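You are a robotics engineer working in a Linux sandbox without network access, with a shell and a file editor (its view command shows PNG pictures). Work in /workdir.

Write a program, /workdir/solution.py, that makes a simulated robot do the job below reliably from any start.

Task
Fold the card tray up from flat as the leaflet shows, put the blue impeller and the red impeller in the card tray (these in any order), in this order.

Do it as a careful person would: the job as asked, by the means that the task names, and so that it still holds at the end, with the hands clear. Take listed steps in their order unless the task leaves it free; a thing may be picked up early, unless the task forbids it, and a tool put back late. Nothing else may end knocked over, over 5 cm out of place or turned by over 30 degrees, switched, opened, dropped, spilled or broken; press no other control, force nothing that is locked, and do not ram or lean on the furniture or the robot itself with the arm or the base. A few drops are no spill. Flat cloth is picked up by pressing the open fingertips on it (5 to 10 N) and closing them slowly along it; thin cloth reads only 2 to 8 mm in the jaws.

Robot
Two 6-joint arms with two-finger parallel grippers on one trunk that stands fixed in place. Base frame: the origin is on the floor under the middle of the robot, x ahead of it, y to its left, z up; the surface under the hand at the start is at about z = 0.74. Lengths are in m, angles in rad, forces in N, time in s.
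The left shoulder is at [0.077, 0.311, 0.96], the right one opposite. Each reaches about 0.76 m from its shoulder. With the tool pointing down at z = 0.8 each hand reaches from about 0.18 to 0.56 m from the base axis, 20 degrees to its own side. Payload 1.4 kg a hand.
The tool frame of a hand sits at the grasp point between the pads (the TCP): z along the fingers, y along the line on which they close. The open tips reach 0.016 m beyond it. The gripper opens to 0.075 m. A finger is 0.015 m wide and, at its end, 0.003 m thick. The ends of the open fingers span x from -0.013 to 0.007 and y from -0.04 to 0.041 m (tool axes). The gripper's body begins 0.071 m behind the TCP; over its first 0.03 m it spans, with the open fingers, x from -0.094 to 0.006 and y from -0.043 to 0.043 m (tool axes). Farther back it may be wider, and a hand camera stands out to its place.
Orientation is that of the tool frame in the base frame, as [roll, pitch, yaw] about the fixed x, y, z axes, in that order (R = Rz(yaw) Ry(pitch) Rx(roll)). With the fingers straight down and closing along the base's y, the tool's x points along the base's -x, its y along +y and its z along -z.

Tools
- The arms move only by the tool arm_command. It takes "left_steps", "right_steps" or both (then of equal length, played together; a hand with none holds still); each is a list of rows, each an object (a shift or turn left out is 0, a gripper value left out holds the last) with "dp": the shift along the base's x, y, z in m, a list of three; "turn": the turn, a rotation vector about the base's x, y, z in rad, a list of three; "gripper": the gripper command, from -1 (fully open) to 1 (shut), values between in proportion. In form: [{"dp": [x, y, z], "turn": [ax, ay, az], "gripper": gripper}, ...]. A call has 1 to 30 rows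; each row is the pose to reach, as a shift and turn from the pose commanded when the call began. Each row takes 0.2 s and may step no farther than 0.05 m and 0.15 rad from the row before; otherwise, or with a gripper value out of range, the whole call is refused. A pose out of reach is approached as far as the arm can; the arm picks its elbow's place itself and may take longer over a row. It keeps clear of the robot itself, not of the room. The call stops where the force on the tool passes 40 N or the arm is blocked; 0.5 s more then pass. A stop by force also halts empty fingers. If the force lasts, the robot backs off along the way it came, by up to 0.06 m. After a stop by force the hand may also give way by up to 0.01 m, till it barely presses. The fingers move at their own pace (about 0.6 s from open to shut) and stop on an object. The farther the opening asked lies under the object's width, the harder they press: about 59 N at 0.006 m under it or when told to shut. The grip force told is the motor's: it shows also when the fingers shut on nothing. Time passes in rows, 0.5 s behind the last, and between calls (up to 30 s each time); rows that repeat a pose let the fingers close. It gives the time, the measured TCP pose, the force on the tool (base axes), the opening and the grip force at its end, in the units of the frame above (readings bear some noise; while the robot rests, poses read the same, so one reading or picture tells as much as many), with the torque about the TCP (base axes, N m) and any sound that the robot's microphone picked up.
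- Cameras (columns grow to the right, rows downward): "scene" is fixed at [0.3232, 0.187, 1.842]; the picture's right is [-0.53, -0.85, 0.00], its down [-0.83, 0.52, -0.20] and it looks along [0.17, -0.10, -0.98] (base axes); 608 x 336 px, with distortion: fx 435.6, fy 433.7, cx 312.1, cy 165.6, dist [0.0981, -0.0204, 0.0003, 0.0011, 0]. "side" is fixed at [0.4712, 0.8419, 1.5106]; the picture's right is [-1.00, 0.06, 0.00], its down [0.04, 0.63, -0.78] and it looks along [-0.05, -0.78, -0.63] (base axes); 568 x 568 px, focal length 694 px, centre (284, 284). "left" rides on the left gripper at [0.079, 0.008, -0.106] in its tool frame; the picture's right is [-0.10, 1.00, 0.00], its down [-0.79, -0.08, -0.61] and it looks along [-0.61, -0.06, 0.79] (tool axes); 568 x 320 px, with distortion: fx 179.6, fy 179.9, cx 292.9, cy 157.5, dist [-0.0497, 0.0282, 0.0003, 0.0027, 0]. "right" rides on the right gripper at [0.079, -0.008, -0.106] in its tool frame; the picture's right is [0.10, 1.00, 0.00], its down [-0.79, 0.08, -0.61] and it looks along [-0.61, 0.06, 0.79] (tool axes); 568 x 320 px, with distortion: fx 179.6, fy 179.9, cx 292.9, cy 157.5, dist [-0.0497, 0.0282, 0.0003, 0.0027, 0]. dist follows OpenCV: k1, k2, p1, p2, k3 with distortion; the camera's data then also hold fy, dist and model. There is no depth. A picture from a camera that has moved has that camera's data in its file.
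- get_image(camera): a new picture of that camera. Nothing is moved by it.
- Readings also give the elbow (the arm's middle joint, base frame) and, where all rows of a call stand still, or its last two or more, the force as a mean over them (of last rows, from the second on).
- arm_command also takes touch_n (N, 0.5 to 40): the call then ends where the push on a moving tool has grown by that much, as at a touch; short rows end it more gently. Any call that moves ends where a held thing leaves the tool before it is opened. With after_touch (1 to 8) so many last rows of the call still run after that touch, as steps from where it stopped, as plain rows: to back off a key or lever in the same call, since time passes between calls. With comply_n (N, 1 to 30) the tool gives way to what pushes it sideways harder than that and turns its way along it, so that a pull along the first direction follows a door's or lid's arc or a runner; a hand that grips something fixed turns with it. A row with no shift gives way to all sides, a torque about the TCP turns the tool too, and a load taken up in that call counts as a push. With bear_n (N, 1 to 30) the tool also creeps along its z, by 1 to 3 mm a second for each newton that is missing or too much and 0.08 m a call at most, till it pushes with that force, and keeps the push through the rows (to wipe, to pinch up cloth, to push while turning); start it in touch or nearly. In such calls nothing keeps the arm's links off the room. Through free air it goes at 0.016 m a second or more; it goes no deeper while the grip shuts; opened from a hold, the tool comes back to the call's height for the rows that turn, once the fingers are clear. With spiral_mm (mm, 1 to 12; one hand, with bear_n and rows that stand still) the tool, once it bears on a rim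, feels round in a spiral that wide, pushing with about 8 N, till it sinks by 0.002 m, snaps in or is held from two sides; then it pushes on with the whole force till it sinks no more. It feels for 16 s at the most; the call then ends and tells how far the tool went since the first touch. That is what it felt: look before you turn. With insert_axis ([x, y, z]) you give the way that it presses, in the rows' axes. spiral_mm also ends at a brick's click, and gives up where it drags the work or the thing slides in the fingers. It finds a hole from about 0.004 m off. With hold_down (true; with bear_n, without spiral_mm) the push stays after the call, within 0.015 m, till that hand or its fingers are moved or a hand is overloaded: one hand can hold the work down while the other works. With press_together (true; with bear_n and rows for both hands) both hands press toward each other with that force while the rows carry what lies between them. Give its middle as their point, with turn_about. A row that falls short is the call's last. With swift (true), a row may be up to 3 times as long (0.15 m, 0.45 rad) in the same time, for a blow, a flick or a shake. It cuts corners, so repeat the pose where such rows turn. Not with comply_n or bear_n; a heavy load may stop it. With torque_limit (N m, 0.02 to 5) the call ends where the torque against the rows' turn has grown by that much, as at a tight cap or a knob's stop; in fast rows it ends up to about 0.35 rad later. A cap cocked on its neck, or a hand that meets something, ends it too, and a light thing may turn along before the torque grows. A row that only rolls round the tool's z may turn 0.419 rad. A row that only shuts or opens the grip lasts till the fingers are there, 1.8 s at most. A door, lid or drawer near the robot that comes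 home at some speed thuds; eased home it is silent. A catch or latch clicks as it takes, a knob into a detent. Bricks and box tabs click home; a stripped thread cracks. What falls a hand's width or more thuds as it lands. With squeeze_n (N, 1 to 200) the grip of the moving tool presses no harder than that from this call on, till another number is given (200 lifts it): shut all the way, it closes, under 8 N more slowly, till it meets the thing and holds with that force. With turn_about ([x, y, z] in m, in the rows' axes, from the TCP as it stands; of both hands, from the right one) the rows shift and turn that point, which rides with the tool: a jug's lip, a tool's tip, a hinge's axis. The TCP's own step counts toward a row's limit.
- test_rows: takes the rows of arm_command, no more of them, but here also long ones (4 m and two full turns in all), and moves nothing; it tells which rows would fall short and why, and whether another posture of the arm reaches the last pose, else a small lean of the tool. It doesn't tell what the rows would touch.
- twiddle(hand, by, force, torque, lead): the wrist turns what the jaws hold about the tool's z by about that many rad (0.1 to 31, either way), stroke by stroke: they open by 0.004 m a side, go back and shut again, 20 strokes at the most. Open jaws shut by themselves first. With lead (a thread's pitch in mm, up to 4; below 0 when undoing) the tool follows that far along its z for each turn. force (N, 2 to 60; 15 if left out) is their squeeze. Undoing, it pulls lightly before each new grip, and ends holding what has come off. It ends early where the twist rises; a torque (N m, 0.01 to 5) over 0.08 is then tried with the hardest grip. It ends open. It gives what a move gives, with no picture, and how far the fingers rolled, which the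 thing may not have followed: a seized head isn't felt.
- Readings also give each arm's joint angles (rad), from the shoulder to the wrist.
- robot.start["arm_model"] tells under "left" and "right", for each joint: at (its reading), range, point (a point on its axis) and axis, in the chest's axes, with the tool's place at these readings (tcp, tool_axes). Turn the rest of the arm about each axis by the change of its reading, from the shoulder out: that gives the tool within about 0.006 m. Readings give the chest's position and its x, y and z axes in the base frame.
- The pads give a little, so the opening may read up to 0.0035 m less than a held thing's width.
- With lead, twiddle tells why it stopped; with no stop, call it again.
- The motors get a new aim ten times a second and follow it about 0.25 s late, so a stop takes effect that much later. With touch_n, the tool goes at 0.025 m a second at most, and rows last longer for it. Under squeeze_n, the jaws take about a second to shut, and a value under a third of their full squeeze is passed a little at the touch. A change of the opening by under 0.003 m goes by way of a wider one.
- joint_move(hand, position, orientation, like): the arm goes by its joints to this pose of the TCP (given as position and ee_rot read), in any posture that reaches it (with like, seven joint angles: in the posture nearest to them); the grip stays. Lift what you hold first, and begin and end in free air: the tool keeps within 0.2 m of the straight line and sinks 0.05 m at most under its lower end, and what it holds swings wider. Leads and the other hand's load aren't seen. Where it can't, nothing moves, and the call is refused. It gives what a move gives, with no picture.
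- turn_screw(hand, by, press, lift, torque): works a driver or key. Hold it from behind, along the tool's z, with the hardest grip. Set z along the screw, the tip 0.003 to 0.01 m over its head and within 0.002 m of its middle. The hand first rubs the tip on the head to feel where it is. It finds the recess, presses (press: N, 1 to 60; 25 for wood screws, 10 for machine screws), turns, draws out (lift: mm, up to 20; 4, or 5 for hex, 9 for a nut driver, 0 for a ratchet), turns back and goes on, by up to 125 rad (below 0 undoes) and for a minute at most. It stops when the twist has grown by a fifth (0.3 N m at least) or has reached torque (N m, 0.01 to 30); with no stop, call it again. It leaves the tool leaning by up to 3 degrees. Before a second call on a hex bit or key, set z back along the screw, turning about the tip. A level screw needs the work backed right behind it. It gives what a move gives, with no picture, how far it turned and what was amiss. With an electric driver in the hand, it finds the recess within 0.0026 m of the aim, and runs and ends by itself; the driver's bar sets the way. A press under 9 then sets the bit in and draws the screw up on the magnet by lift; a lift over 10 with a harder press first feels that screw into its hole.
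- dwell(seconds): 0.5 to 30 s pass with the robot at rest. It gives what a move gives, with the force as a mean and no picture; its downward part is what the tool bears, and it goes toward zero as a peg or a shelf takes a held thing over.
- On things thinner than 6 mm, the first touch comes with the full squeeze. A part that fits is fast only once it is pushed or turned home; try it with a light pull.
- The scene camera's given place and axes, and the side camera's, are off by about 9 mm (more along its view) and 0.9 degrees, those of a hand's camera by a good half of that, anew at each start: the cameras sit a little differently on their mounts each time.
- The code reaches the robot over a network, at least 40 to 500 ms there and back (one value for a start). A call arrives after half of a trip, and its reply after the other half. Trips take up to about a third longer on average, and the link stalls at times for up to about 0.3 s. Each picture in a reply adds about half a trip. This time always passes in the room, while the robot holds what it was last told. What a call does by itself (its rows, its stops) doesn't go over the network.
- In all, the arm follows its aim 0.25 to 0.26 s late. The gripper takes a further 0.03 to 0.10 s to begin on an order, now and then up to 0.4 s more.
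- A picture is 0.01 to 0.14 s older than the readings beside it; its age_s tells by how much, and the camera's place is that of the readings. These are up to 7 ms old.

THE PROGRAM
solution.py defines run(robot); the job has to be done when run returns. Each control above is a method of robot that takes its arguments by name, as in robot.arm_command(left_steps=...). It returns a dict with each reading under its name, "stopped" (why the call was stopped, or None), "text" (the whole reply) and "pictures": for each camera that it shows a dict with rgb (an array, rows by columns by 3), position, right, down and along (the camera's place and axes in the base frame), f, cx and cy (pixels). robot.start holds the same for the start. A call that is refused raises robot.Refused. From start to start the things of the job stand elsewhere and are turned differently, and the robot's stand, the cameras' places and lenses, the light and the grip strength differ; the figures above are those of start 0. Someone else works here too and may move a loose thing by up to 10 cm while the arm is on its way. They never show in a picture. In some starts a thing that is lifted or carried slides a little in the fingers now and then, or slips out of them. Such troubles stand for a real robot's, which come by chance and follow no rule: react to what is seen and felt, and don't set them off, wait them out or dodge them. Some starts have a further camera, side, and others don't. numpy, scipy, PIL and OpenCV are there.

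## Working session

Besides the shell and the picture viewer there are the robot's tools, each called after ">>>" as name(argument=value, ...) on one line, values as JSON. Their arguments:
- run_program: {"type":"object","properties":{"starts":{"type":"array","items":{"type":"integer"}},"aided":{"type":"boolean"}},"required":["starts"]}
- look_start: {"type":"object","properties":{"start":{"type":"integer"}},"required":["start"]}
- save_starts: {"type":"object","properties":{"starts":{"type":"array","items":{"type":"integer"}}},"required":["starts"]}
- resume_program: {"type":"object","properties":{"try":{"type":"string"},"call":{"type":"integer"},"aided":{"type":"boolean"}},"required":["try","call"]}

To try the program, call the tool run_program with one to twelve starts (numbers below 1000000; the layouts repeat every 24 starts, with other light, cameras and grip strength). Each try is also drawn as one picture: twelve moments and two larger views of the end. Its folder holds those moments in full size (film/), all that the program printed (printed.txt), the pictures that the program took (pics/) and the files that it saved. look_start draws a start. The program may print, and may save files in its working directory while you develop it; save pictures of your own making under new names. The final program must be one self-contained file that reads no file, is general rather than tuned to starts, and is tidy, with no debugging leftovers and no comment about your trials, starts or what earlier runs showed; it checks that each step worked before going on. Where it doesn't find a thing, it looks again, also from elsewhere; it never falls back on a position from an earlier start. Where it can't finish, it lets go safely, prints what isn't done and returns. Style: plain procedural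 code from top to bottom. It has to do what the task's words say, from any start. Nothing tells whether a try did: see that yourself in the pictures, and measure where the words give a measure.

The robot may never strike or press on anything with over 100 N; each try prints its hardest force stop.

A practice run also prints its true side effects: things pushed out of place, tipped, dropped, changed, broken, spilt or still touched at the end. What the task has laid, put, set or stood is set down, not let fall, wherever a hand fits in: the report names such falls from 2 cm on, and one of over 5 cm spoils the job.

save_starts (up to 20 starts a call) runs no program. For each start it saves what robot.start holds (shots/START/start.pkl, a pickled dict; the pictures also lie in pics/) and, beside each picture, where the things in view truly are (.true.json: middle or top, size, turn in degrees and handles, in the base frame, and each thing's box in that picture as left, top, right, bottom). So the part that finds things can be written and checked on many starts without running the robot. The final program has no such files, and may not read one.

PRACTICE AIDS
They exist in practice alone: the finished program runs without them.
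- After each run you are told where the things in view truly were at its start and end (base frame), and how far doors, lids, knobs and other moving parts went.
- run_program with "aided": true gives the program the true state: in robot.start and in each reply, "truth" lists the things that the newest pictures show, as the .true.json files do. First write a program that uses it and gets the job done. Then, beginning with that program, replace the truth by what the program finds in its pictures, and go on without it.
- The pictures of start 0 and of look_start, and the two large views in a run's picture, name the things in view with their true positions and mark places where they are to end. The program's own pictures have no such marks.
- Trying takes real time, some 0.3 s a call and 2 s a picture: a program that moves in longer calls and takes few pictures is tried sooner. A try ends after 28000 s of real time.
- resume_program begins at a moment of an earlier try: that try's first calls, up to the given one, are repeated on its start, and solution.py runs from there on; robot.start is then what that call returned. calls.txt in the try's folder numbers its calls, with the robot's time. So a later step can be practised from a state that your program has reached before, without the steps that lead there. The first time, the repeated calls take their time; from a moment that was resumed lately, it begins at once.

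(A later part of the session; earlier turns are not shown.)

```bash
cd /workdir; wc -l src/*.py; cat src/d_motion.py
```

```text
  166 src/a_kin.py
  287 src/b_card.py
  141 src/c_map.py
  207 src/d_motion.py
  229 src/e_look.py
  167 src/f_paths.py
  158 src/g_plan.py
  317 src/h_job.py
  153 src/i_impeller.py
   94 src/y_run.py
  189 src/z_debug.py
 2108 total
# ---------------------------------------------------------------- moving

OPEN = 75.0  # mm


def pad(finger=0, gap=0):
    """The tip of one finger (1 or -1, along the tool's y), or the middle between both, in mm."""
    return np.array([-1, finger * gap / 2, 16])


def key(point, R, gap, tip=pad(), force=(0, 0, 0), rows=1):
    """A way point: the tip is at the point (mm) and pushes with the force, the fingers are told to go to the gap."""
    return {'p': np.array(point) / 1000, 'R': R, 'gap': gap / 1000, 'tip': tip / 1000,
            'force': np.array(force, float), 'rows': rows}


def placed(frame, keys):
    """Way points given in a frame on the table (x, y, yaw), in the base frame."""
    R = rot(2, frame[2])
    return [{**k, 'p': R @ k['p'] + [frame[0], frame[1], TABLE], 'R': R @ k['R'], 'force': R @ k['force']} for k in keys]


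def tool_place(k):
    return k['p'] - k['R'] @ k['tip']


def listen(reply):
    S['clicks'] += sum(line.count('click') for line in reply['text'].split('\n') if line.startswith('heard'))


def note(reply):
    listen(reply)
    S['reply'] = reply
    S['now'] = {hand: solve(hand, *read_pose(hand, reply))[0] for hand in HANDS}


def finger_gap(hand):
    return S['reply'][hand + '_finger_gap']


def start_afresh(hand):
    """Take the measured pose as the one that the hand aims at."""
    S['aim'][hand] = S['now'][hand]
    S['lead'][hand], S['strain'][hand], S['force'][hand] = np.zeros(6), np.zeros(6), np.zeros(3)


def send(hand, joints, gaps, **options):
    """Play rows of joint angles and finger gaps. Long steps are split; changes too fine for the fingers are left out."""
    rows, held = [], S['gap'][hand]
    for q, gap in zip(joints, gaps):
        held = 0 if gap < 0.0035 else gap if abs(gap - held) > 0.0032 else held
        rows.append((q, held))
    while rows:
        p0, R0 = before = links(hand, S['sent'][hand])[6]
        steps, last = [], S['sent'][hand]
        while len(steps) < min(30, len(rows)):
            q, gap = rows[len(steps)]
            p, R = links(hand, q)[6]
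            if np.linalg.norm(p - before[0]) > 0.047 or np.linalg.norm(turn_between(before[1], R)) > 0.142:
                rows.insert(len(steps), ((last + q) / 2, gap))
                continue
            steps.append({'dp': (p - p0).tolist(), 'turn': turn_between(R0, R).tolist(),
                          'gripper': float(np.clip(1 - 2000 * gap / OPEN, -1, 1))})
            before, last = (p, R), q
        note(S['robot'].arm_command(**{hand + '_steps': steps}, **options))
        stop, other = S['reply']['stopped'], OTHER[hand]
        S['sent'][hand], S['gap'][hand] = last, rows[len(steps) - 1][1]
        if stop:
            kept, S['sent'], S['adrift'] = S['sent'][other], dict(S['now']), set(HANDS)
            if 'held thing' not in stop or f'{hand} hand' not in stop:
                raise Trouble(stop)
            if S['force'][other].any():
                send(other, [kept], [S['gap'][other]])
            rows = rows[int(re.search(r'row (\d+)', stop).group(1)) - 1:]
        elif 'out of reach' in S['reply']['text']:
            S['adrift'].add(hand)
            raise Trouble(f'the {hand} hand fell short')
        else:
            rows = rows[len(steps):]


def anchor(hand):
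    """Rows count from the last command, which is not known exactly after a stop: give that command outright."""
    if hand in S['adrift']:
        p, R = links(hand, S['sent'][hand])[6]
        note(S['robot'].joint_move(hand=hand, position=p.tolist(), orientation=Rotation.from_matrix(R).as_euler('xyz').tolist(),
                                   like=S['reply'][hand + '_joint angles']))
        S['adrift'].remove(hand)


def with_lead(hand, joints):
    """Add to each row the lead that overcomes the joints' friction."""
    led = []
    for q in joints:
        S['lead'][hand] = np.clip(S['lead'][hand] + np.clip(4 * (q - S['aim'][hand]), -0.014, 0.014), -STICTION, STICTION)
        S['aim'][hand] = q
        led.append(q + S['lead'][hand])
    return np.array(led)


def play(hand, keys, step=0.014, **options):
    """Go through way points on straight lines. The arm is soft, so it pushes by being sent that much farther."""
    p, R = true_pose(hand, S['aim'][hand])
    strain, force = S['strain'][hand], S['force'][hand]
    joints, strains, gaps = [], [], []
    for k in keys:
        k = {**k, 'p': k['p'] + S['height error'][hand] * UP}
        start, spin = p + R @ k['tip'], turn_between(R, k['R'])
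        count = max(k['rows'], np.linalg.norm(k['p'] - start) / step, np.linalg.norm(spin) / (0.09 if step < 0.02 else 0.13),
                    np.linalg.norm(k['force'] - force) / 7)
        share = np.linspace(0, 1, int(np.ceil(count)) + 1)[1:, None]
        turned = turn(share * spin) @ R
        joints += list(true_joints(hand, start + share * (k['p'] - start) - turned @ k['tip'], turned))
        end = jacobian(hand, joints[-1], k['tip']).T @ k['force'] * (1 / STIFFNESS + SAG)
        strains += list(strain + share * (end - strain))
        gaps += [k['gap']] * len(share)
        p, R, strain, force = tool_place(k), k['R'], end, k['force']
    S['strain'][hand], S['force'][hand] = strain, force
    send(hand, with_lead(hand, joints) + strains, gaps, **options)


def wait(seconds):
    note(S['robot'].dwell(seconds=seconds))


def loaded_joints(hand):
    """The joint angles, allowing for the bending under the hand's load."""
    return S['now'][hand] - SAG * STIFFNESS * (S['sent'][hand] - S['lead'][hand] - S['now'][hand])


def tool_now(hand):
    return true_pose(hand, loaded_joints(hand))


def free_room(hand, p, R, gap):
    """How far tool poses keep from the arm's limits, the robot's body and the things that must stay (m)."""
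    q, spare = solve(hand, p - S['error'][hand][6:9], R)
    q = q - S['error'][hand][:6]
    room = np.minimum(spare - 0.008, 0.15 * (np.minimum(q - LOW, HIGH - q).min(-1) - 0.08))
    middles, radii = hand_balls(p, R, gap)
    x, y, z = np.moveaxis(middles, -1, 0)
    clear = np.minimum(np.maximum(x - 0.185, z - 0.853), np.hypot(x - 0.06, abs(y) - 0.3) - 0.108)
    clear = np.minimum(clear, leaflet_distance(middles) - 0.015)
    clear = np.minimum(clear, np.maximum(map_value(S['clutter'], middles) - 0.01, z - TABLE - 0.07))
    return np.minimum(room, (clear - radii).min(-1))


def flight_room(hand, joints):
    """Like free_room, for poses in the air: above the tray and away from the other arm too."""
    p, R = true_pose(hand, joints)
    middles, radii = hand_balls(p, R, OPEN / 1000)
    arm, thickness = arm_balls(OTHER[hand], S['now'][OTHER[hand]], finger_gap(OTHER[hand]))
    apart = (np.linalg.norm(middles[..., None, :] - arm, axis=-1) - thickness).min(-1) - 0.015
    above = middles[..., 2] - max(rim_points(S['tray'])[:, 2].max(), TABLE + 0.058) - 0.012
    return np.minimum(free_room(hand, p, R, OPEN / 1000), (np.minimum(apart, above) - radii).min(-1))


def flight(hand, stations):
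    """Rows that lead through these joint angles at a brisk pace."""
    rows = [stations[0]]
    for a, b in zip(stations, stations[1:]):
        p, R = links(hand, np.linspace(a, b, 9))[6]
        count = 8 * max(np.linalg.norm(np.diff(p, axis=0), axis=1).max() / 0.042,
                        np.linalg.norm(turn_between(R[:-1], R[1:]), axis=1).max() / 0.128)
        rows += list(np.linspace(a, b, int(count) + 2)[1:])
    return np.array(rows)


def raised(hand, q, height, inward):
    """Joint angles with the tool that much higher, and nearer to the shoulder."""
    p, R = links(hand, q)[6]
    return np.clip(solve(hand, p + height * UP + inward * unit((SHOULDER[hand] - p) * [1, 1, 0]), R)[0], LOW + 0.1, HIGH - 0.1)


def fly(hand, p, R, gap):
    """Take the hand through free air to a tool pose, by the first of several routes that is clear."""
    start, goal = S['aim'][hand], true_joints(hand, p, R)
    routes = [[]] + [[raised(hand, start, *way), raised(hand, goal, *way)]
                     for way in ((0.04, 0), (0.09, 0), (0.04, 0.05), (0.09, 0.1), (0.16, 0.05))]
    routes.append([raised(hand, start, 0.08, 0.03), solve(hand, *park_pose(hand))[0], raised(hand, goal, 0.08, 0.03)])
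    best = (-np.inf, None)
    for route in routes:
        rows = flight(hand, [start] + route + [goal])
        room = flight_room(hand, rows)
        slack = room.min() - min(0, room[0], room[-1])
        if slack > best[0]:
            best = (slack, rows[1:])
        if slack > -0.002:
            break
    if best[0] < -0.012:
        raise Trouble(f'no clear way for the {hand} hand')
    S['strain'][hand], S['force'][hand] = np.zeros(6), np.zeros(3)
    send(hand, with_lead(hand, best[1]), [gap] * len(best[1]), squeeze_n=200)
    anchor(hand)


def park_pose(hand):
    side = np.sign(SHOULDER[hand][1])
    return np.array([0.22, side * 0.47, 1.0]), facing(side * 15, 5)


def park(hand):
    p, R = park_pose(hand)
    if np.linalg.norm(true_pose(hand, S['now'][hand])[0] - p) > 0.04:
        fly(hand, p, R, OPEN / 1000)
```

```bash
cd /workdir; cat src/h_job.py
```

```text
# ---------------------------------------------------------------- the steps

def side_frame(side, pose=None):
    return (S['tray'] if pose is None else pose)[:3] + [0, 0, side * np.pi / 2]


def crease_angle(index):
    return np.degrees(S['tray'][index])


def move(stance, keys, **options):
    play(stance.hand, placed(side_frame(stance.side), keys), **options)


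def fly_to(stance, k):
    k = placed(side_frame(stance.side), [k])[0]
    fly(stance.hand, tool_place(k), k['R'], k['gap'])


def look_from(stance, k):
    """Go to a way point above the work and measure the tray, unless that has just been done from there."""
    if S['holder'] is None or S['holder'].hand == stance.hand:
        park(OTHER[stance.hand])
    goal = placed(side_frame(stance.side), [k])[0]
    p, R = true_pose(stance.hand, S['aim'][stance.hand])
    there = np.linalg.norm(p - tool_place(goal)) < 0.04 and np.linalg.norm(turn_between(R, goal['R'])) < 0.25
    if not there:
        fly_to(stance, k)
    if S['doubt'] or not there:
        locate(stance.hand)


def unmoved(pose):
    return np.linalg.norm((S['tray'][:3] - pose) * [1, 1, 0.15]) < 0.025


def slide(stance, grip, goal):
    """Slide the tray, held in this grip, to the goal."""
    if abs(goal - S['tray'][:3]).max() > 1e-3:
        play(stance.hand, [placed(side_frame(stance.side, pose), [grip])[0] for pose in way_between(S['tray'][:3], goal)])
        S['tray'][:3] = goal


def check_gap(hand, least, most, what):
    if not least <= finger_gap(hand) * 1000 <= most:
        raise Trouble(f'the {hand} hand does not hold {what}')


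def grip_wall(stance, k):
    """The fingers stop where they first meet a wall; where that has given way, they are told to shut again."""
    for _ in range(3):
        if finger_gap(stance.hand) > 0.004:
            move(stance, [{**k, 'gap': 0.0045, 'rows': 3}, {**k, 'gap': 0, 'rows': 4}])
    check_gap(stance.hand, 1, 4.5, 'the wall')


def prise(stance, angle):
    """Bend up a panel that lies too flat to be gripped. Gives the angle at which it will come to rest."""
    hand, frame = stance.hand, side_frame(stance.side)
    top = max(top for top in (35, 40, 45) if top == 35 or task_merit((stance, prising_keys(stance, top)), S['tray'][None, :3]) > 0)
    if crease_angle(WALL[4 - stance.side]) > 55:
        top = 35
    press, nip = nip_path(stance, angle)
    move(stance, press[:1], step=0.03)
    move(stance, press[1:])
    move(stance, nip, squeeze_n=9)
    span = finger_gap(hand) * 1000
    p, R = tool_now(hand)
    n, _, height = (p + R @ pad(stance.face, span) / 1000 - [frame[0], frame[1], TABLE]) @ rot(2, frame[2]) * 1000
    S['height error'][hand] = np.clip(height - 3 - 7 * sind(stance.pitch), -6, 6) / 1000
    lift, leave = prise_path(stance, n, span, top)
    try:
        move(stance, lift)
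    except Trouble:
        start_afresh(hand)
    move(stance, leave, step=0.02, squeeze_n=200)
    return np.interp(angle + top + 3, (38, 52, 78), (14, 23, 37))


def pinch(stance, angle):
    straddle, close, depth = pinch_path(stance, angle)
    move(stance, straddle[:1], step=0.03)
    move(stance, straddle[1:])
    move(stance, close)
    grip_wall(stance, close[-1])
    return depth


def let_wall_go(stance, angle, depth):
    move(stance, [wall_key(stance, angle, depth), wall_key(stance, angle, depth, 50, rows=2)])
    move(stance, [wall_key(stance, angle, depth, 50, above=48), hover(stance, 80)], step=0.03)


def raising_tasks(side, top=35):
    return [raising_task(stance, top) for stance in wall_stances(side, (0, 45, -45), (15, 21, 27))]


def raise_wall(side):
    """Bring a side wall up so far that it can be gripped well."""
    pitch, pose = (15, 27, 21)[S['tried']['up', side] // 2 % 3], S['tray'][:3].copy()
    task, merit = best_task(raising_tasks(side, 45), pitch)
    if merit < 0.001:
        task, merit = best_task(raising_tasks(side), pitch)
    if merit < -0.004:
        raise Trouble('no hand reaches the wall')
    if make_way([task], [pose]):
        return False
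    stance = task[0]
    look_from(stance, hover(stance, 80))
    if crease_angle(WALL[side]) < 28 and unmoved(pose):
        doubt(WALL[side], np.arange(0, 56, 4))
        S['tray'][WALL[side]] = np.radians(prise(stance, max(crease_angle(WALL[side]), 0)))
        move(stance, [hover(stance, 80)], step=0.03)
        locate(stance.hand)
    return crease_angle(WALL[side]) >= 28


def crease_wall(side, peak, least, then):
    """Bend a wall past upright so that it springs back no farther than wanted; slide the tray to suit what comes then."""
    pose, plans = S['tray'][:3].copy(), []
    tasks = [gripping_task(stance, crease_angle(WALL[side])) for stance in wall_stances(side, (0, 45, -45))]
    merits = np.array([task_merit(task, pose[None])[0] - 0.00004 * abs(task[0].t) for task in tasks])
    for number in np.argsort(-merits):
        stance = tasks[number][0]
        if merits[number] > -0.004 and sum(plan[1][0][:3] == stance[:3] for plan in plans) < 1:
            goal, merit = best_pose(pose, (stance, [wall_key(stance, 80)]), [[creasing_task(stance, peak)]])
            plans.append((min(merit, merits[number] + 0.004), tasks[number], goal))
    if not plans:
        raise Trouble('no hand reaches the wall')
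    _, task, goal = max(plans, key=lambda plan: plan[0])
    stance, grip = task[0], wall_key(task[0], 80)
    while peak > 90 and task_merit(creasing_task(stance, peak), goal[None])[0] < -0.004:
        peak -= 4
    after = best_pose(goal, (stance, [grip, hover(stance, 80)]), then)[0]
    if make_way([task], [pose]) or make_way([(stance, [grip])], np.r_[way_between(pose, goal), way_between(goal, after)]) \
            or make_way([creasing_task(stance, peak)], [goal]):
        return False
    look_from(stance, hover(stance, 80))
    if not unmoved(pose):
        return False
    doubt(WALL[side], np.arange(10, 111, 4))
    depth = pinch(stance, crease_angle(WALL[side]))
    move(stance, [wall_key(stance, 80, depth)])
    slide(stance, wall_key(stance, 80, depth), goal)
    rest = np.interp(peak, (80, 128, 134, 140, 155), (38, 72, 78, 83, 91))
    if peak > 90:
        move(stance, [wall_key(stance, angle, depth, press=6) for angle in (90, peak - 15, peak)])
        wait(4)
    grip = wall_key(stance, max(rest + 2, 70), depth)
    move(stance, [grip])
    check_gap(stance.hand, 1, 4.5, 'the wall')
    slide(stance, grip, after)
    let_wall_go(stance, max(rest + 2, 70), depth)
    S['tray'][WALL[side]] = np.radians(rest)
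    for ear in beyond(WALL[side])[1:]:
        doubt(ear, np.arange(-30, 11, 5))
    locate(stance.hand)
    return crease_angle(WALL[side]) >= least


def release():
    """The hand that holds the tray lets it go."""
    if S['holder']:
        stance, S['holder'] = S['holder'], None
        wall = WALL[(stance.side + stance.t) % 4]
        angle = np.clip(S['rest'] + 4, 78, END_ANGLE)
        move(stance, [clamp_key(stance, angle, rows=4), clamp_key(stance, angle, 36, rows=3)])
        move(stance, [clamp_key(stance, angle, 36, above=62)], step=0.025)
        S['tray'][wall] = np.radians(S['rest'])


def clamp(end, wall, needs):
    """Grip a wall from one end of the tray, and slide the tray to a pose that suits the needs."""
    release()
    task, pose = clamping_task(end, wall), S['tray'][:3].copy()
    stance = task[0]
    goal, _ = best_pose(pose, (stance, [task[1][0], clamp_key(stance, 78), clamp_key(stance, 78, 36, above=62)]), needs)
    if make_way([task], np.r_[[pose], way_between(pose, goal)]) or \
            make_way([max(tasks, key=lambda task: task_merit(task, goal[None])[0]) for tasks in needs], [goal]):
        return False
    doubt(WALL[wall], np.arange(50, 101, 4))
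    look_from(stance, task[1][-1])
    if not unmoved(pose):
        return False
    S['rest'] = np.clip(crease_angle(WALL[wall]), 60, 100)
    move(stance, [clamp_key(stance, S['rest'], 42, above=45)], step=0.03)
    move(stance, [clamp_key(stance, S['rest'], 42), clamp_key(stance, S['rest'], rows=4)], step=0.02)
    grip_wall(stance, clamp_key(stance, S['rest']))
    S['holder'] = stance
    slide(stance, clamp_key(stance, max(S['rest'], 78)), goal)
    return True


def hold_for(end, wall, angle):
    """Have the other end's hand hold the tray down by a wall, at that angle and in a pose that suits the work at this end."""
    task, pose = clamping_task(2 - end, wall), S['tray'][None, :3]
    stance = task[0]
    if not (S['holder'] == stance and 0.001 < finger_gap(stance.hand) < 0.0045):
        if task_merit(task, pose)[0] < -0.004:
            grips = itertools.product((0, 2), (NEAR_WALL, FAR_WALL))
            clamp(*max(grips, key=lambda grip: task_merit(clamping_task(*grip), pose)[0]), [[task]])
            return False
        if not clamp(2 - end, wall, held_needs(end, wall)):
            return False
        move(stance, [clamp_key(stance, 80, press=6)])
    move(stance, [clamp_key(stance, angle, press=15)])
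    S['tray'][WALL[wall]] = np.radians(angle)
    return True


def fold_ear(end, wall):
    if not hold_for(end, wall, EAR_ANGLE):
        return False
    stance = best_task(ear_tasks(end, wall), 28)[0][0]
    ear = EAR[end, stance.t]
    look_from(stance, hover(stance, 120, 0))
    push, squeeze, leave = ear_path(stance, np.clip(crease_angle(WALL[wall]), 75, 95), crease_angle(ear))
    doubt(ear, np.arange(-30, 101, 5))
    move(stance, push[:1], step=0.03)
    move(stance, push[1:], step=0.015)
    move(stance, squeeze)
    move(stance, leave[:-1])
    move(stance, [leave[-1], hover(stance, 120, 0)], step=0.025)
    S['tray'][ear] = np.radians(82)
    locate(stance.hand)
    return crease_angle(ear) > 72


def scoop(stance):
    """Swing up a flat end flap; the holding hand tips the tray so that a finger gets under it."""
    under, swing = scoop_path(stance)
    holder, end = S['holder'], stance.side
    grip = clamp_key(holder, 84)
    doubt(flap_creases(end), [(outer, 0, 0) for outer in range(0, 61, 5)] + [(5, top, 0) for top in (20, 30, 40, 55)])
    move(stance, under[:1], step=0.03)
    move(holder, [grip, tipped(grip, OUTER_CREASE if ('end', holder.side) in S['done'] else FLAP_END, 52)], step=0.006)
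    move(stance, under[1:])
    move(holder, [{**grip, 'rows': 4}, clamp_key(holder, press=15)], step=0.006)
    move(stance, swing)
    S['tray'][OUTER[end]] = np.radians(38)
    locate(stance.hand)


def seat(end):
    """Press on top of a rolled end till both tabs have clicked."""
    stance = best_task(seat_tasks(end))[0][0]
    fly_to(stance, seat_path(stance, 0)[0][0])
    for t, force in ((0, 12), (30, 16), (-30, 16)):
        for keys in seat_path(stance._replace(t=t), force):
            move(stance, keys)
        if S['clicks'] >= 2:
            break


def tuck(stance):
    """Work the tabs of a rolled end into their slots. False if the fingers do not find its three layers between them."""
    _, lift, wipe, leave = tuck_path(stance)
    for _ in range(2):
        move(stance, lift)
        rolled = finger_gap(stance.hand) > 0.006
        if rolled:
            move(stance, wipe, squeeze_n=7)
        move(stance, leave[:1], squeeze_n=200)
        if S['clicks'] >= 2 or not rolled:
            break
    move(stance, leave[1:] + [hover(stance, 150)], step=0.025)
    return rolled


def refold_ears(end):
    """Fold in again an ear that stands out over the flap; True if there was one."""
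    for wall in (FAR_WALL, NEAR_WALL):
        if crease_angle(EAR[end, clamp_stance(end, wall).t]) < 72:
            S['done'].discard(('ear', end, wall))
            persist(('ear', end, wall), fold_ear, end, wall)
            return True
    return False


def roll_end(end):
    """Fold an end flap up, over the ears and down inside, till both its tabs have clicked into the floor."""
    if not hold_for(end, NEAR_WALL, END_ANGLE):
        return False
    stance = best_task(flap_tasks(end))[0][0]
    flap, ears, (lean, _, _, leave) = flap_creases(end), [EAR[end, 1], EAR[end, -1]], tuck_path(stance)
    if crease_angle(OUTER[end]) < 25:
        for ear in ears:
            doubt(ear, np.arange(47, 93, 5))
    look_from(stance, hover(stance, 170))
    if crease_angle(OUTER[end]) < 25 and refold_ears(end):
        return False
    curled = crease_angle(TOP[end]) + crease_angle(INNER[end]) > 60
    if not curled and crease_angle(OUTER[end]) < 25:
        scoop(stance)
        if crease_angle(OUTER[end]) < 25:
            return False
    doubt(flap, FLAP_SHAPES)
    if crease_angle(OUTER[end]) < 80:
        roll, S['clicks'] = roll_path(stance, curled), 0
        move(stance, roll[:1], step=0.025)
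        move(stance, roll[1:] + lean)
    else:
        move(stance, leave[::-1], step=0.025)
    S['tray'][flap] = np.radians(HOME)
    if not tuck(stance):
        S['doubt'] = [(flap, FLAP_SHAPES[1:])]
    elif S['clicks'] < 2:
        locate(stance.hand)
        doubt(flap, FLAP_SHAPES)
        if crease_angle(OUTER[end]) >= 80:
            seat(end)
    if S['clicks'] < 2:
        return False
    S['tray'][flap + ears], S['give'][flap + ears], S['doubt'] = np.radians([*HOME, 89, 89]), 0, []
    return True
```

```bash
cd /workdir; cat src/g_plan.py src/i_impeller.py src/y_run.py
```

```text
# ---------------------------------------------------------------- choosing where and how to work
# A task is a stance with its way points. The merit of a tray pose for a task is the least room
# that the hand keeps from its limits and from other things; an impeller in the way caps it.

AMPLE, CAPPED = 0.02, 0.003
POSES = box_points(np.arange(0.29, 0.60, 0.015), np.arange(-0.26, 0.27, 0.02), np.radians(np.arange(20, 150, 7)))
END_HAND = {0: 'left', 2: 'right'}
FAR_WALL, NEAR_WALL = 3, 1


def on_table(poses, side, points):
    """Points in a side's frame, for each of these tray poses in the base frame."""
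    spin = rot(2, poses[:, 2] + side * np.pi / 2)
    return points @ np.swapaxes(spin, 1, 2) + np.c_[poses[:, :2], np.full(len(poses), TABLE)][:, None], spin


def impeller_distance(colour, points):
    offset = points - S['impeller'][colour]
    across = np.hypot(offset[..., 0], offset[..., 1])
    return np.minimum(np.maximum(across - 0.028, offset[..., 2] - 0.028), np.maximum(across - 0.006, offset[..., 2] - 0.047))


def task_poses(task, poses):
    stance, keys = task
    p, spin = on_table(poses, stance.side, np.array([tool_place(k) for k in keys]))
    return p, spin[:, None] @ np.array([k['R'] for k in keys]), np.array([k['gap'] for k in keys])


def outline_at(poses):
    """The tray's cut edges and the corners of its floor, for each of these poses."""
    points = rim_points(np.r_[0, 0, 0, S['tray'][3:]])[RIM_CUT | (RIM_PANEL == 2)][::4] - TABLE * UP
    return on_table(poses, 0, points)[0]


def capped(room, points, radii=0):
    for colour in S['impeller']:
        near = (impeller_distance(colour, points) - radii).reshape(len(room), -1).min(1) < 0.012
        room = np.where(near, np.minimum(room, CAPPED + 0.05 * (room - CAPPED)), room)
    return np.minimum(room, AMPLE)


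def task_merit(task, poses):
    p, R, gap = task_poses(task, poses)
    room = free_room(task[0].hand, p, R, gap).min(1)
    pressing = [k['p'] for k in task[1] if k['force'][2] < -8]
    if pressing:
        room = np.minimum(room, map_value(S['inside'], on_table(poses, task[0].side, np.array(pressing))[0]).min(1) - 0.012)
    return capped(room, *hand_balls(p, R, gap))


def card_merit(poses):
    points = outline_at(poses)
    room = np.minimum(np.minimum(leaflet_distance(points), map_value(S['clutter'], points)), points[..., 0] - 0.165).min(1)
    return capped(np.minimum(room - 0.008, map_value(S['inside'], poses) - 0.055), points)


def way_between(start, goal):
    return np.linspace(start, goal, 9)[1:]


def best_pose(start, grip, needs):
    """The pose to which the grip can slide the tray that best suits the needs, and its merit.

    Each need is a list of tasks of which one has to be possible."""
    poses = np.r_[[start], POSES[(np.linalg.norm(POSES[:, :2] - start[:2], axis=1) < 0.25) & (abs(POSES[:, 2] - start[2]) < 1.2)]]
    merit = card_merit(poses)
    merit[0] = max(merit[0], 0.008)
    for tasks in [[grip]] + needs:
        keep = (merit > max(-0.004, np.percentile(merit, 40) - 0.012)) | (np.arange(len(merit)) == 0)
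        poses = poses[keep]
        merit = np.minimum(merit[keep], np.max([task_merit(task, poses) for task in tasks], 0))
    effort = np.linalg.norm((poses - start) * [1, 1, 0.15], axis=1)
    score = merit - 0.025 * effort - 0.002 * (effort > 0)
    best = np.argsort(-score)[:120]
    ways = way_between(start, poses[best]).reshape(-1, 3)
    allowance = max(0, -card_merit(start[None])[0])
    on_way = np.minimum(card_merit(ways) + allowance + 0.004, task_merit(grip, ways)).reshape(8, -1).min(0)
    score = score[best] - np.where(effort[best] > 0, np.maximum(merit[best] - np.where(on_way > 0.008, AMPLE, on_way), 0), 0)
    return poses[best[score.argmax()]], score.max()


def wall_stances(side, places=(0,), pitches=(15, 27)):
    return [Stance(hand, side, face, pitch, t) for hand in HANDS for face in (1, -1) for pitch in pitches for t in places]


def prising_keys(stance, top):
    return [nip_path(stance, 0)[0][-1], prise_path(stance, HALF_WIDTH, 60, top)[0][-1]]


def raising_task(stance, top=35):
    return stance, [hover(stance, 80)] + prising_keys(stance, top)


def gripping_task(stance, angle):
    straddle, close, _ = pinch_path(stance, angle)
    return stance, [hover(stance, 80), straddle[0], straddle[2], close[-1], wall_key(stance, 80)]


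def wall_needs(side):
    stances = wall_stances(side, (0, 45, -45))
    return [[raising_task(stance) for stance in stances], [gripping_task(stance, 30) for stance in stances]]


def creasing_task(stance, peak):
    return stance, [wall_key(stance, angle) for angle in (80, 105, (105 + peak) / 2, peak)] + [hover(stance, 80)]


def clamp_stance(end, wall):
    """The hand of that end on one of the side walls."""
    return Stance(END_HAND[end], end, 0, 30, 1 if wall == end + 1 else -1)


def clamping_task(end, wall):
    stance = clamp_stance(end, wall)
    return stance, [clamp_key(stance, press=16), clamp_key(stance, 70, 45), clamp_key(stance, 70, 45, above=55),
                    clamp_key(stance, 85, OPEN, above=72)]


def ear_tasks(end, wall):
    tasks = []
    for stance in (clamp_stance(end, wall)._replace(pitch=pitch) for pitch in (28, 18)):
        push, squeeze, leave = ear_path(stance, EAR_ANGLE, -20 if wall == FAR_WALL else 0)
        tasks.append((stance, [hover(stance, 120), push[0], push[1], push[8], push[-1], squeeze[-1], leave[-2], leave[-1]]))
    return tasks


def flap_tasks(end):
    tasks = []
    for stance in (Stance(END_HAND[end], end, face, pitch, 0) for face in (1, -1) for pitch in (15, 25, 5)):
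        under, roll, (lean, lift, *_) = scoop_path(stance)[0], roll_path(stance, False), tuck_path(stance)
        tasks.append((stance, [hover(stance, 170), *under, roll[0], roll[1], roll[5], lift[0], lift[-1]]))
    return tasks


def seat_tasks(end):
    return [(stance, seat_path(stance, 18)[0][::4]) for stance in (Stance(END_HAND[end], end, 0, pitch, 0) for pitch in (10, 25))]


def held_needs(end, wall):
    """What is still to be done at one end while that wall is held from the other, and the hold that follows."""
    needs = [] if ('ear', end, wall) in S['done'] else [ear_tasks(end, wall)]
    if wall == FAR_WALL:
        return needs + [[clamping_task(2 - end, NEAR_WALL)]]
    if end == 2 and needs:
        return needs + [[clamping_task(2, FAR_WALL)]]
    return needs + [flap_tasks(end), seat_tasks(end)] + ([[clamping_task(0, NEAR_WALL)]] if end == 0 else [])


def best_task(tasks, pitch=15):
    """The task that suits the tray where it lies, and its merit; the first ones and short flights are preferred."""
    merits, scores = [task_merit(task, S['tray'][None, :3])[0] for task in tasks], []
    for number, (task, merit) in enumerate(zip(tasks, merits)):
        p, R, _ = task_poses(task, S['tray'][None, :3])
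        travel = abs(solve(task[0].hand, p[0, 0], R[0, 0])[0] - S['now'][task[0].hand]).max()
        scores.append(min(merit, 0.012) - 0.002 * min(travel, 1) - 0.00003 * (abs(task[0].t) + abs(task[0].pitch - pitch)) - 1e-5 * number)
    return tasks[np.argmax(scores)], merits[np.argmax(scores)]


def stem_grip(hand, places, pitches):
    """The heading and pitch at which the hand best holds an impeller at all of these places, and the merit of that."""
    heading = np.degrees(np.arctan2(*(np.mean(places, 0) - SHOULDER[hand][:2])[::-1]))
    grips = [(heading + off, pitch) for pitch in pitches for off in (0, 25, -25, 55, -55)]
    merits = []
    for heading, pitch in grips:
        task = (Stance(hand, 0, 0, pitch, 0), [stem_key(heading, pitch, gap=40), stem_key(heading, pitch, CARRY)])
        merits.append(free_room(hand, *task_poses(task, np.c_[places, np.zeros(len(places))])).min())
    number = np.argmax(np.minimum(merits, 0.01) - 0.00002 * np.arange(len(grips)))
    return grips[number], merits[number]


def search_impeller(colour):
    """Look for an impeller with the fixed cameras, the arms out of the way, and then with the hands' cameras."""
    for hand in HANDS:
        park(hand)
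    for camera in S['fixed']:
        found = find_impeller(look(camera), colour, S['tray'], 0.7)
        if found:
            S['impeller'][colour] = found[0]
            return
    for hand in HANDS:
        for p, R in viewpoints(hand, np.r_[0.45, SHOULDER[hand][1] * 0.8, TABLE], 4):
            fly(hand, p, R, OPEN / 1000)
            found = find_impeller(look(hand), colour, S['tray'], 0.7)
            if found:
                S['impeller'][colour] = found[0]
                return
        park(hand)
    raise Trouble(f'the {colour} impeller is not to be seen')


def pick(hand, colour, heading, pitch):
    """Lift an impeller by its stem; False if it does not stand where it was last seen."""
    def go(*steps, **options):
        rise = (place[2] - TABLE - S['height error'][hand]) * 1000
        play(hand, placed(np.r_[place[:2], 0], [stem_key(heading, pitch, rise + height, *rest) for height, *rest in steps]), **options)

    park(OTHER[hand])
    place = S['impeller'][colour]
    above = placed(np.r_[place[:2], 0], [stem_key(heading, min(pitch, 25), CARRY)])[0]
    backs = tool_place(above) - np.arange(0.025, 0.2, 0.01)[:, None] * rot(2, np.radians(heading))[:, 0]
    room = free_room(hand, backs, np.array([above['R']] * len(backs)), OPEN / 1000)
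    fly(hand, backs[np.argmax(np.minimum(room, 0.005))], above['R'], OPEN / 1000)
    found = find_impeller(look(hand), colour, place, 0.15)
    if not found:
        del S['impeller'][colour]
        return False
    S['impeller'][colour] = found[0]
    if np.linalg.norm(found[0] - place) > 0.03:
        return False
    place = found[0]
    go((50, OPEN), step=0.025)
    for _ in range(3):
        go((26, OPEN, 2), step=0.025)
        found = gauge_impeller(look(hand), colour, place)
        if not found or np.linalg.norm(found[0] - place) > 0.04:
            go((CARRY, OPEN), step=0.025)
            return False
        place = np.r_[found[0][:2], np.clip(found[0][2], TABLE - 0.015, TABLE + 0.015)]
        go((22, 50, 2), (0, 50, 4))
        send(hand, [2 * S['aim'][hand] - S['now'][hand]] * 9, [0.05] * 2 + [0.024] * 2 + [0] * 5)
        if 0.006 < finger_gap(hand) < 0.014:
            go((10, 0, 2), (CARRY, 0), step=0.02)
            break
        go((0, OPEN, 3))
    check_gap(hand, 6, 14, f'the {colour} impeller')
    return True


def set_down(hand, colour, heading, pitch, place, height):
    frame = np.r_[place, 0]
    play(hand, placed(frame, [stem_key(heading, pitch, CARRY)]), step=0.03)
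    check_gap(hand, 6, 14, f'the {colour} impeller')
    play(hand, placed(frame, [stem_key(heading, pitch, height + 14), stem_key(heading, pitch, height - 2, rows=4)]), step=0.02)
    play(hand, placed(frame, [stem_key(heading, pitch, height - 2, 32, 3), stem_key(heading, pitch, CARRY, 32)]), step=0.02)
    S['impeller'][colour] = np.r_[place, TABLE]


def set_aside(colour, avoid):
    """Stand an impeller on a free spot in easy reach, clear of these points and of the middle of the work."""
    release()
    place = S['impeller'][colour]
    spots = box_points(np.arange(0.26, 0.66, 0.02), np.arange(-0.5, 0.51, 0.02), [TABLE])
    others = [p for name, p in S['impeller'].items() if name != colour]
    avoid = np.concatenate([avoid[:, :2], rim_points(S['tray'])[:, :2], np.reshape(others, (-1, 3))[:, :2]])
    clear = np.linalg.norm(spots[:, None, :2] - avoid, axis=-1).min(1)
    room = np.min([map_value(S['inside'], spots) - 0.045, map_value(S['clutter'], spots) - 0.06,
                   leaflet_distance(spots) - 0.06, clear - 0.05], 0)
    score = np.minimum(room, 0.012) * 6 + np.minimum(clear, 0.14) - 0.15 * np.linalg.norm(spots - place, axis=1)
    best = None
    for hand in HANDS:
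        far = np.linalg.norm(spots[:, :2] - SHOULDER[hand][:2], axis=1)
        for number in np.argsort(-np.where((far > 0.22) & (far < 0.5) & (room > 0), score, -1))[:10]:
            grip, merit = stem_grip(hand, [place[:2], spots[number, :2]], (15, 30, 45, 54, 62, 66))
            if room[number] > 0 and (best is None or score[number] + 10 * min(merit, 0.003) > best[0]):
                best = (score[number] + 10 * min(merit, 0.003), hand, grip, spots[number, :2])
    if best is None:
        raise Trouble(f'no free spot for the {colour} impeller')
    _, hand, grip, spot = best
    if pick(hand, colour, *grip):
        set_down(hand, colour, *grip, spot, 0)


def make_way(tasks, poses):
    """Set aside an impeller that is in the way of the tray at these poses or of the tasks; True if there was one."""
    poses = np.array(poses)
    points = [outline_at(poses).reshape(-1, 3)]
    radii = [np.zeros(len(points[0]))]
    for task in tasks:
        middles, radius = hand_balls(*task_poses(task, poses))
        points.append(middles.reshape(-1, 3))
        radii.append(np.broadcast_to(radius, middles.shape[:-1]).ravel())
    points, radii = np.concatenate(points), np.concatenate(radii)
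    for colour in list(S['impeller']):
        if (impeller_distance(colour, points) - radii).min() < 0.008:
            set_aside(colour, points[points[:, 2] - radii < TABLE + 0.06])
            return True
    return False


def in_tray(colour):
    n, t, _ = (S['impeller'][colour] - [*S['tray'][:2], 0]) @ rot(2, S['tray'][2]) * 1000
    return abs(n) < 68 and abs(t) < 38


def put_in(colour):
    """Stand an impeller in the half of the tray that is nearer to it, or in the one that is still free."""
    release()
    if colour not in S['impeller']:
        search_impeller(colour)
    place, axis = S['impeller'][colour], rot(2, S['tray'][2])[:2, 0]
    taken = [S['impeller'][name] for name in S['impeller'] if name != colour and in_tray(name)]
    half = -np.sign((taken[0][:2] - S['tray'][:2]) @ axis) if taken else np.sign((place[:2] - S['tray'][:2]) @ axis)
    spot = S['tray'][:2] + 0.036 * half * axis
    if not in_tray(colour):
        options = {hand: stem_grip(hand, [place[:2], spot], (15, 24, 32)) for hand in HANDS}
        hand = max(HANDS, key=lambda hand: options[hand][1])
        grip, merit = options[hand]
        if merit < -0.002:
            set_aside(colour, np.zeros((0, 3)))
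            return False
        if not pick(hand, colour, *grip):
            return False
        locate()
        set_down(hand, colour, *grip, S['tray'][:2] + 0.036 * half * rot(2, S['tray'][2])[:2, 0], 3)
    for hand in HANDS:
        park(hand)
    del S['impeller'][colour]
    locate()
    return colour in S['impeller'] and in_tray(colour)


def begin(robot):
    S.clear()
    S.update(robot=robot, sent={}, aim={}, lead={}, strain={}, force={}, gap={}, mount={}, impeller={}, clicks=0,
             holder=None, done=set(), doubt=[], tried=collections.Counter(),
             fixed=[camera for camera in ('scene', 'side') if camera in robot.start['pictures']],
             error={'left': np.zeros(16), 'right': np.zeros(16), 'scene': np.zeros(6), 'side': np.zeros(6)},
             tray=np.zeros(15), give=np.full(15, 0.04), leaflet=np.array([2.0, 0, np.pi]), clutter=np.ones(MAP_POINTS.shape[:2]))
    S['height error'] = {'left': 0.0, 'right': 0.0}
    note(robot.start)
    S['sent'], S['adrift'] = dict(S['now']), set(HANDS)
    for hand in HANDS:
        start_afresh(hand)
        (p, R), (place, axes) = read_pose(hand, robot.start), picture_pose(robot.start['pictures'][hand])
        S['mount'][hand], S['gap'][hand] = ((place - p) @ R, R.T @ axes), OPEN / 1000


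def let_go():
    """Open both hands where they are and lift them clear."""
    S['holder'] = None
    for hand in HANDS:
        start_afresh(hand)
        p, R = true_pose(hand, S['now'][hand])
        if p[2] < TABLE + 0.13:
            gap = min(finger_gap(hand) + 0.025, OPEN / 1000)
            rows = [S['now'][hand]] * 3 + [raised(hand, S['now'][hand], height, 0) for height in np.arange(0.015, TABLE + 0.15 - p[2], 0.015)]
            try:
                send(hand, with_lead(hand, rows), [gap] * len(rows), squeeze_n=200)
            except Trouble:
                pass


def recover():
    """Get both hands out of the way and see how things stand."""
    let_go()
    for hand in HANDS:
        park(hand)
    if 'calibrated' in S['done']:
        locate()


def persist(name, step, *details):
    """Repeat a step till it reports success."""
    troubles, upset = 0, False
    while name not in S['done']:
        S['tried'][name] += 1
        if S['tried'][name] > 10 or troubles > 4:
            raise Trouble(f'{step.__name__} did not work')
        try:
            if upset:
                recover()
                upset = False
            if step(*details):
                S['done'].add(name)
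        except Trouble as trouble:
            print(f'{step.__name__}: {trouble}')
            troubles, upset = troubles + 1, True


def fold_walls():
    """The far wall comes first; where it is out of reach, the card is first pulled closer by its near wall."""
    far, near = (min(best_task(tasks)[1] for tasks in wall_needs(side)) for side in (FAR_WALL, NEAR_WALL))
    if ('up', FAR_WALL) not in S['done'] and far < min(0.002, near):
        persist(('up', NEAR_WALL), raise_wall, NEAR_WALL)
        persist('fetch', crease_wall, NEAR_WALL, 80, 27, wall_needs(FAR_WALL))
    persist(('up', FAR_WALL), raise_wall, FAR_WALL)
    persist(('wall', FAR_WALL), crease_wall, FAR_WALL, 150, 80, wall_needs(NEAR_WALL))
    persist(('up', NEAR_WALL), raise_wall, NEAR_WALL)
    persist(('wall', NEAR_WALL), crease_wall, NEAR_WALL, 130, 62, [[clamping_task(0, FAR_WALL)]] + held_needs(2, FAR_WALL))


def work():
    persist('calibrated', calibrate)
    fold_walls()
    for end in (2, 0):
        for wall in (FAR_WALL, NEAR_WALL):
            persist(('ear', end, wall), fold_ear, end, wall)
    for end in (0, 2):
        persist(('end', end), roll_end, end)
    for colour in COLOURS:
        persist(colour, put_in, colour)


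def run(robot):
    begin(robot)
    try:
        work()
    except Trouble as trouble:
        print('Not done:', trouble)
        let_go()
    for hand in HANDS:
        try:
            park(hand)
        except Trouble as trouble:
            print(trouble)
```

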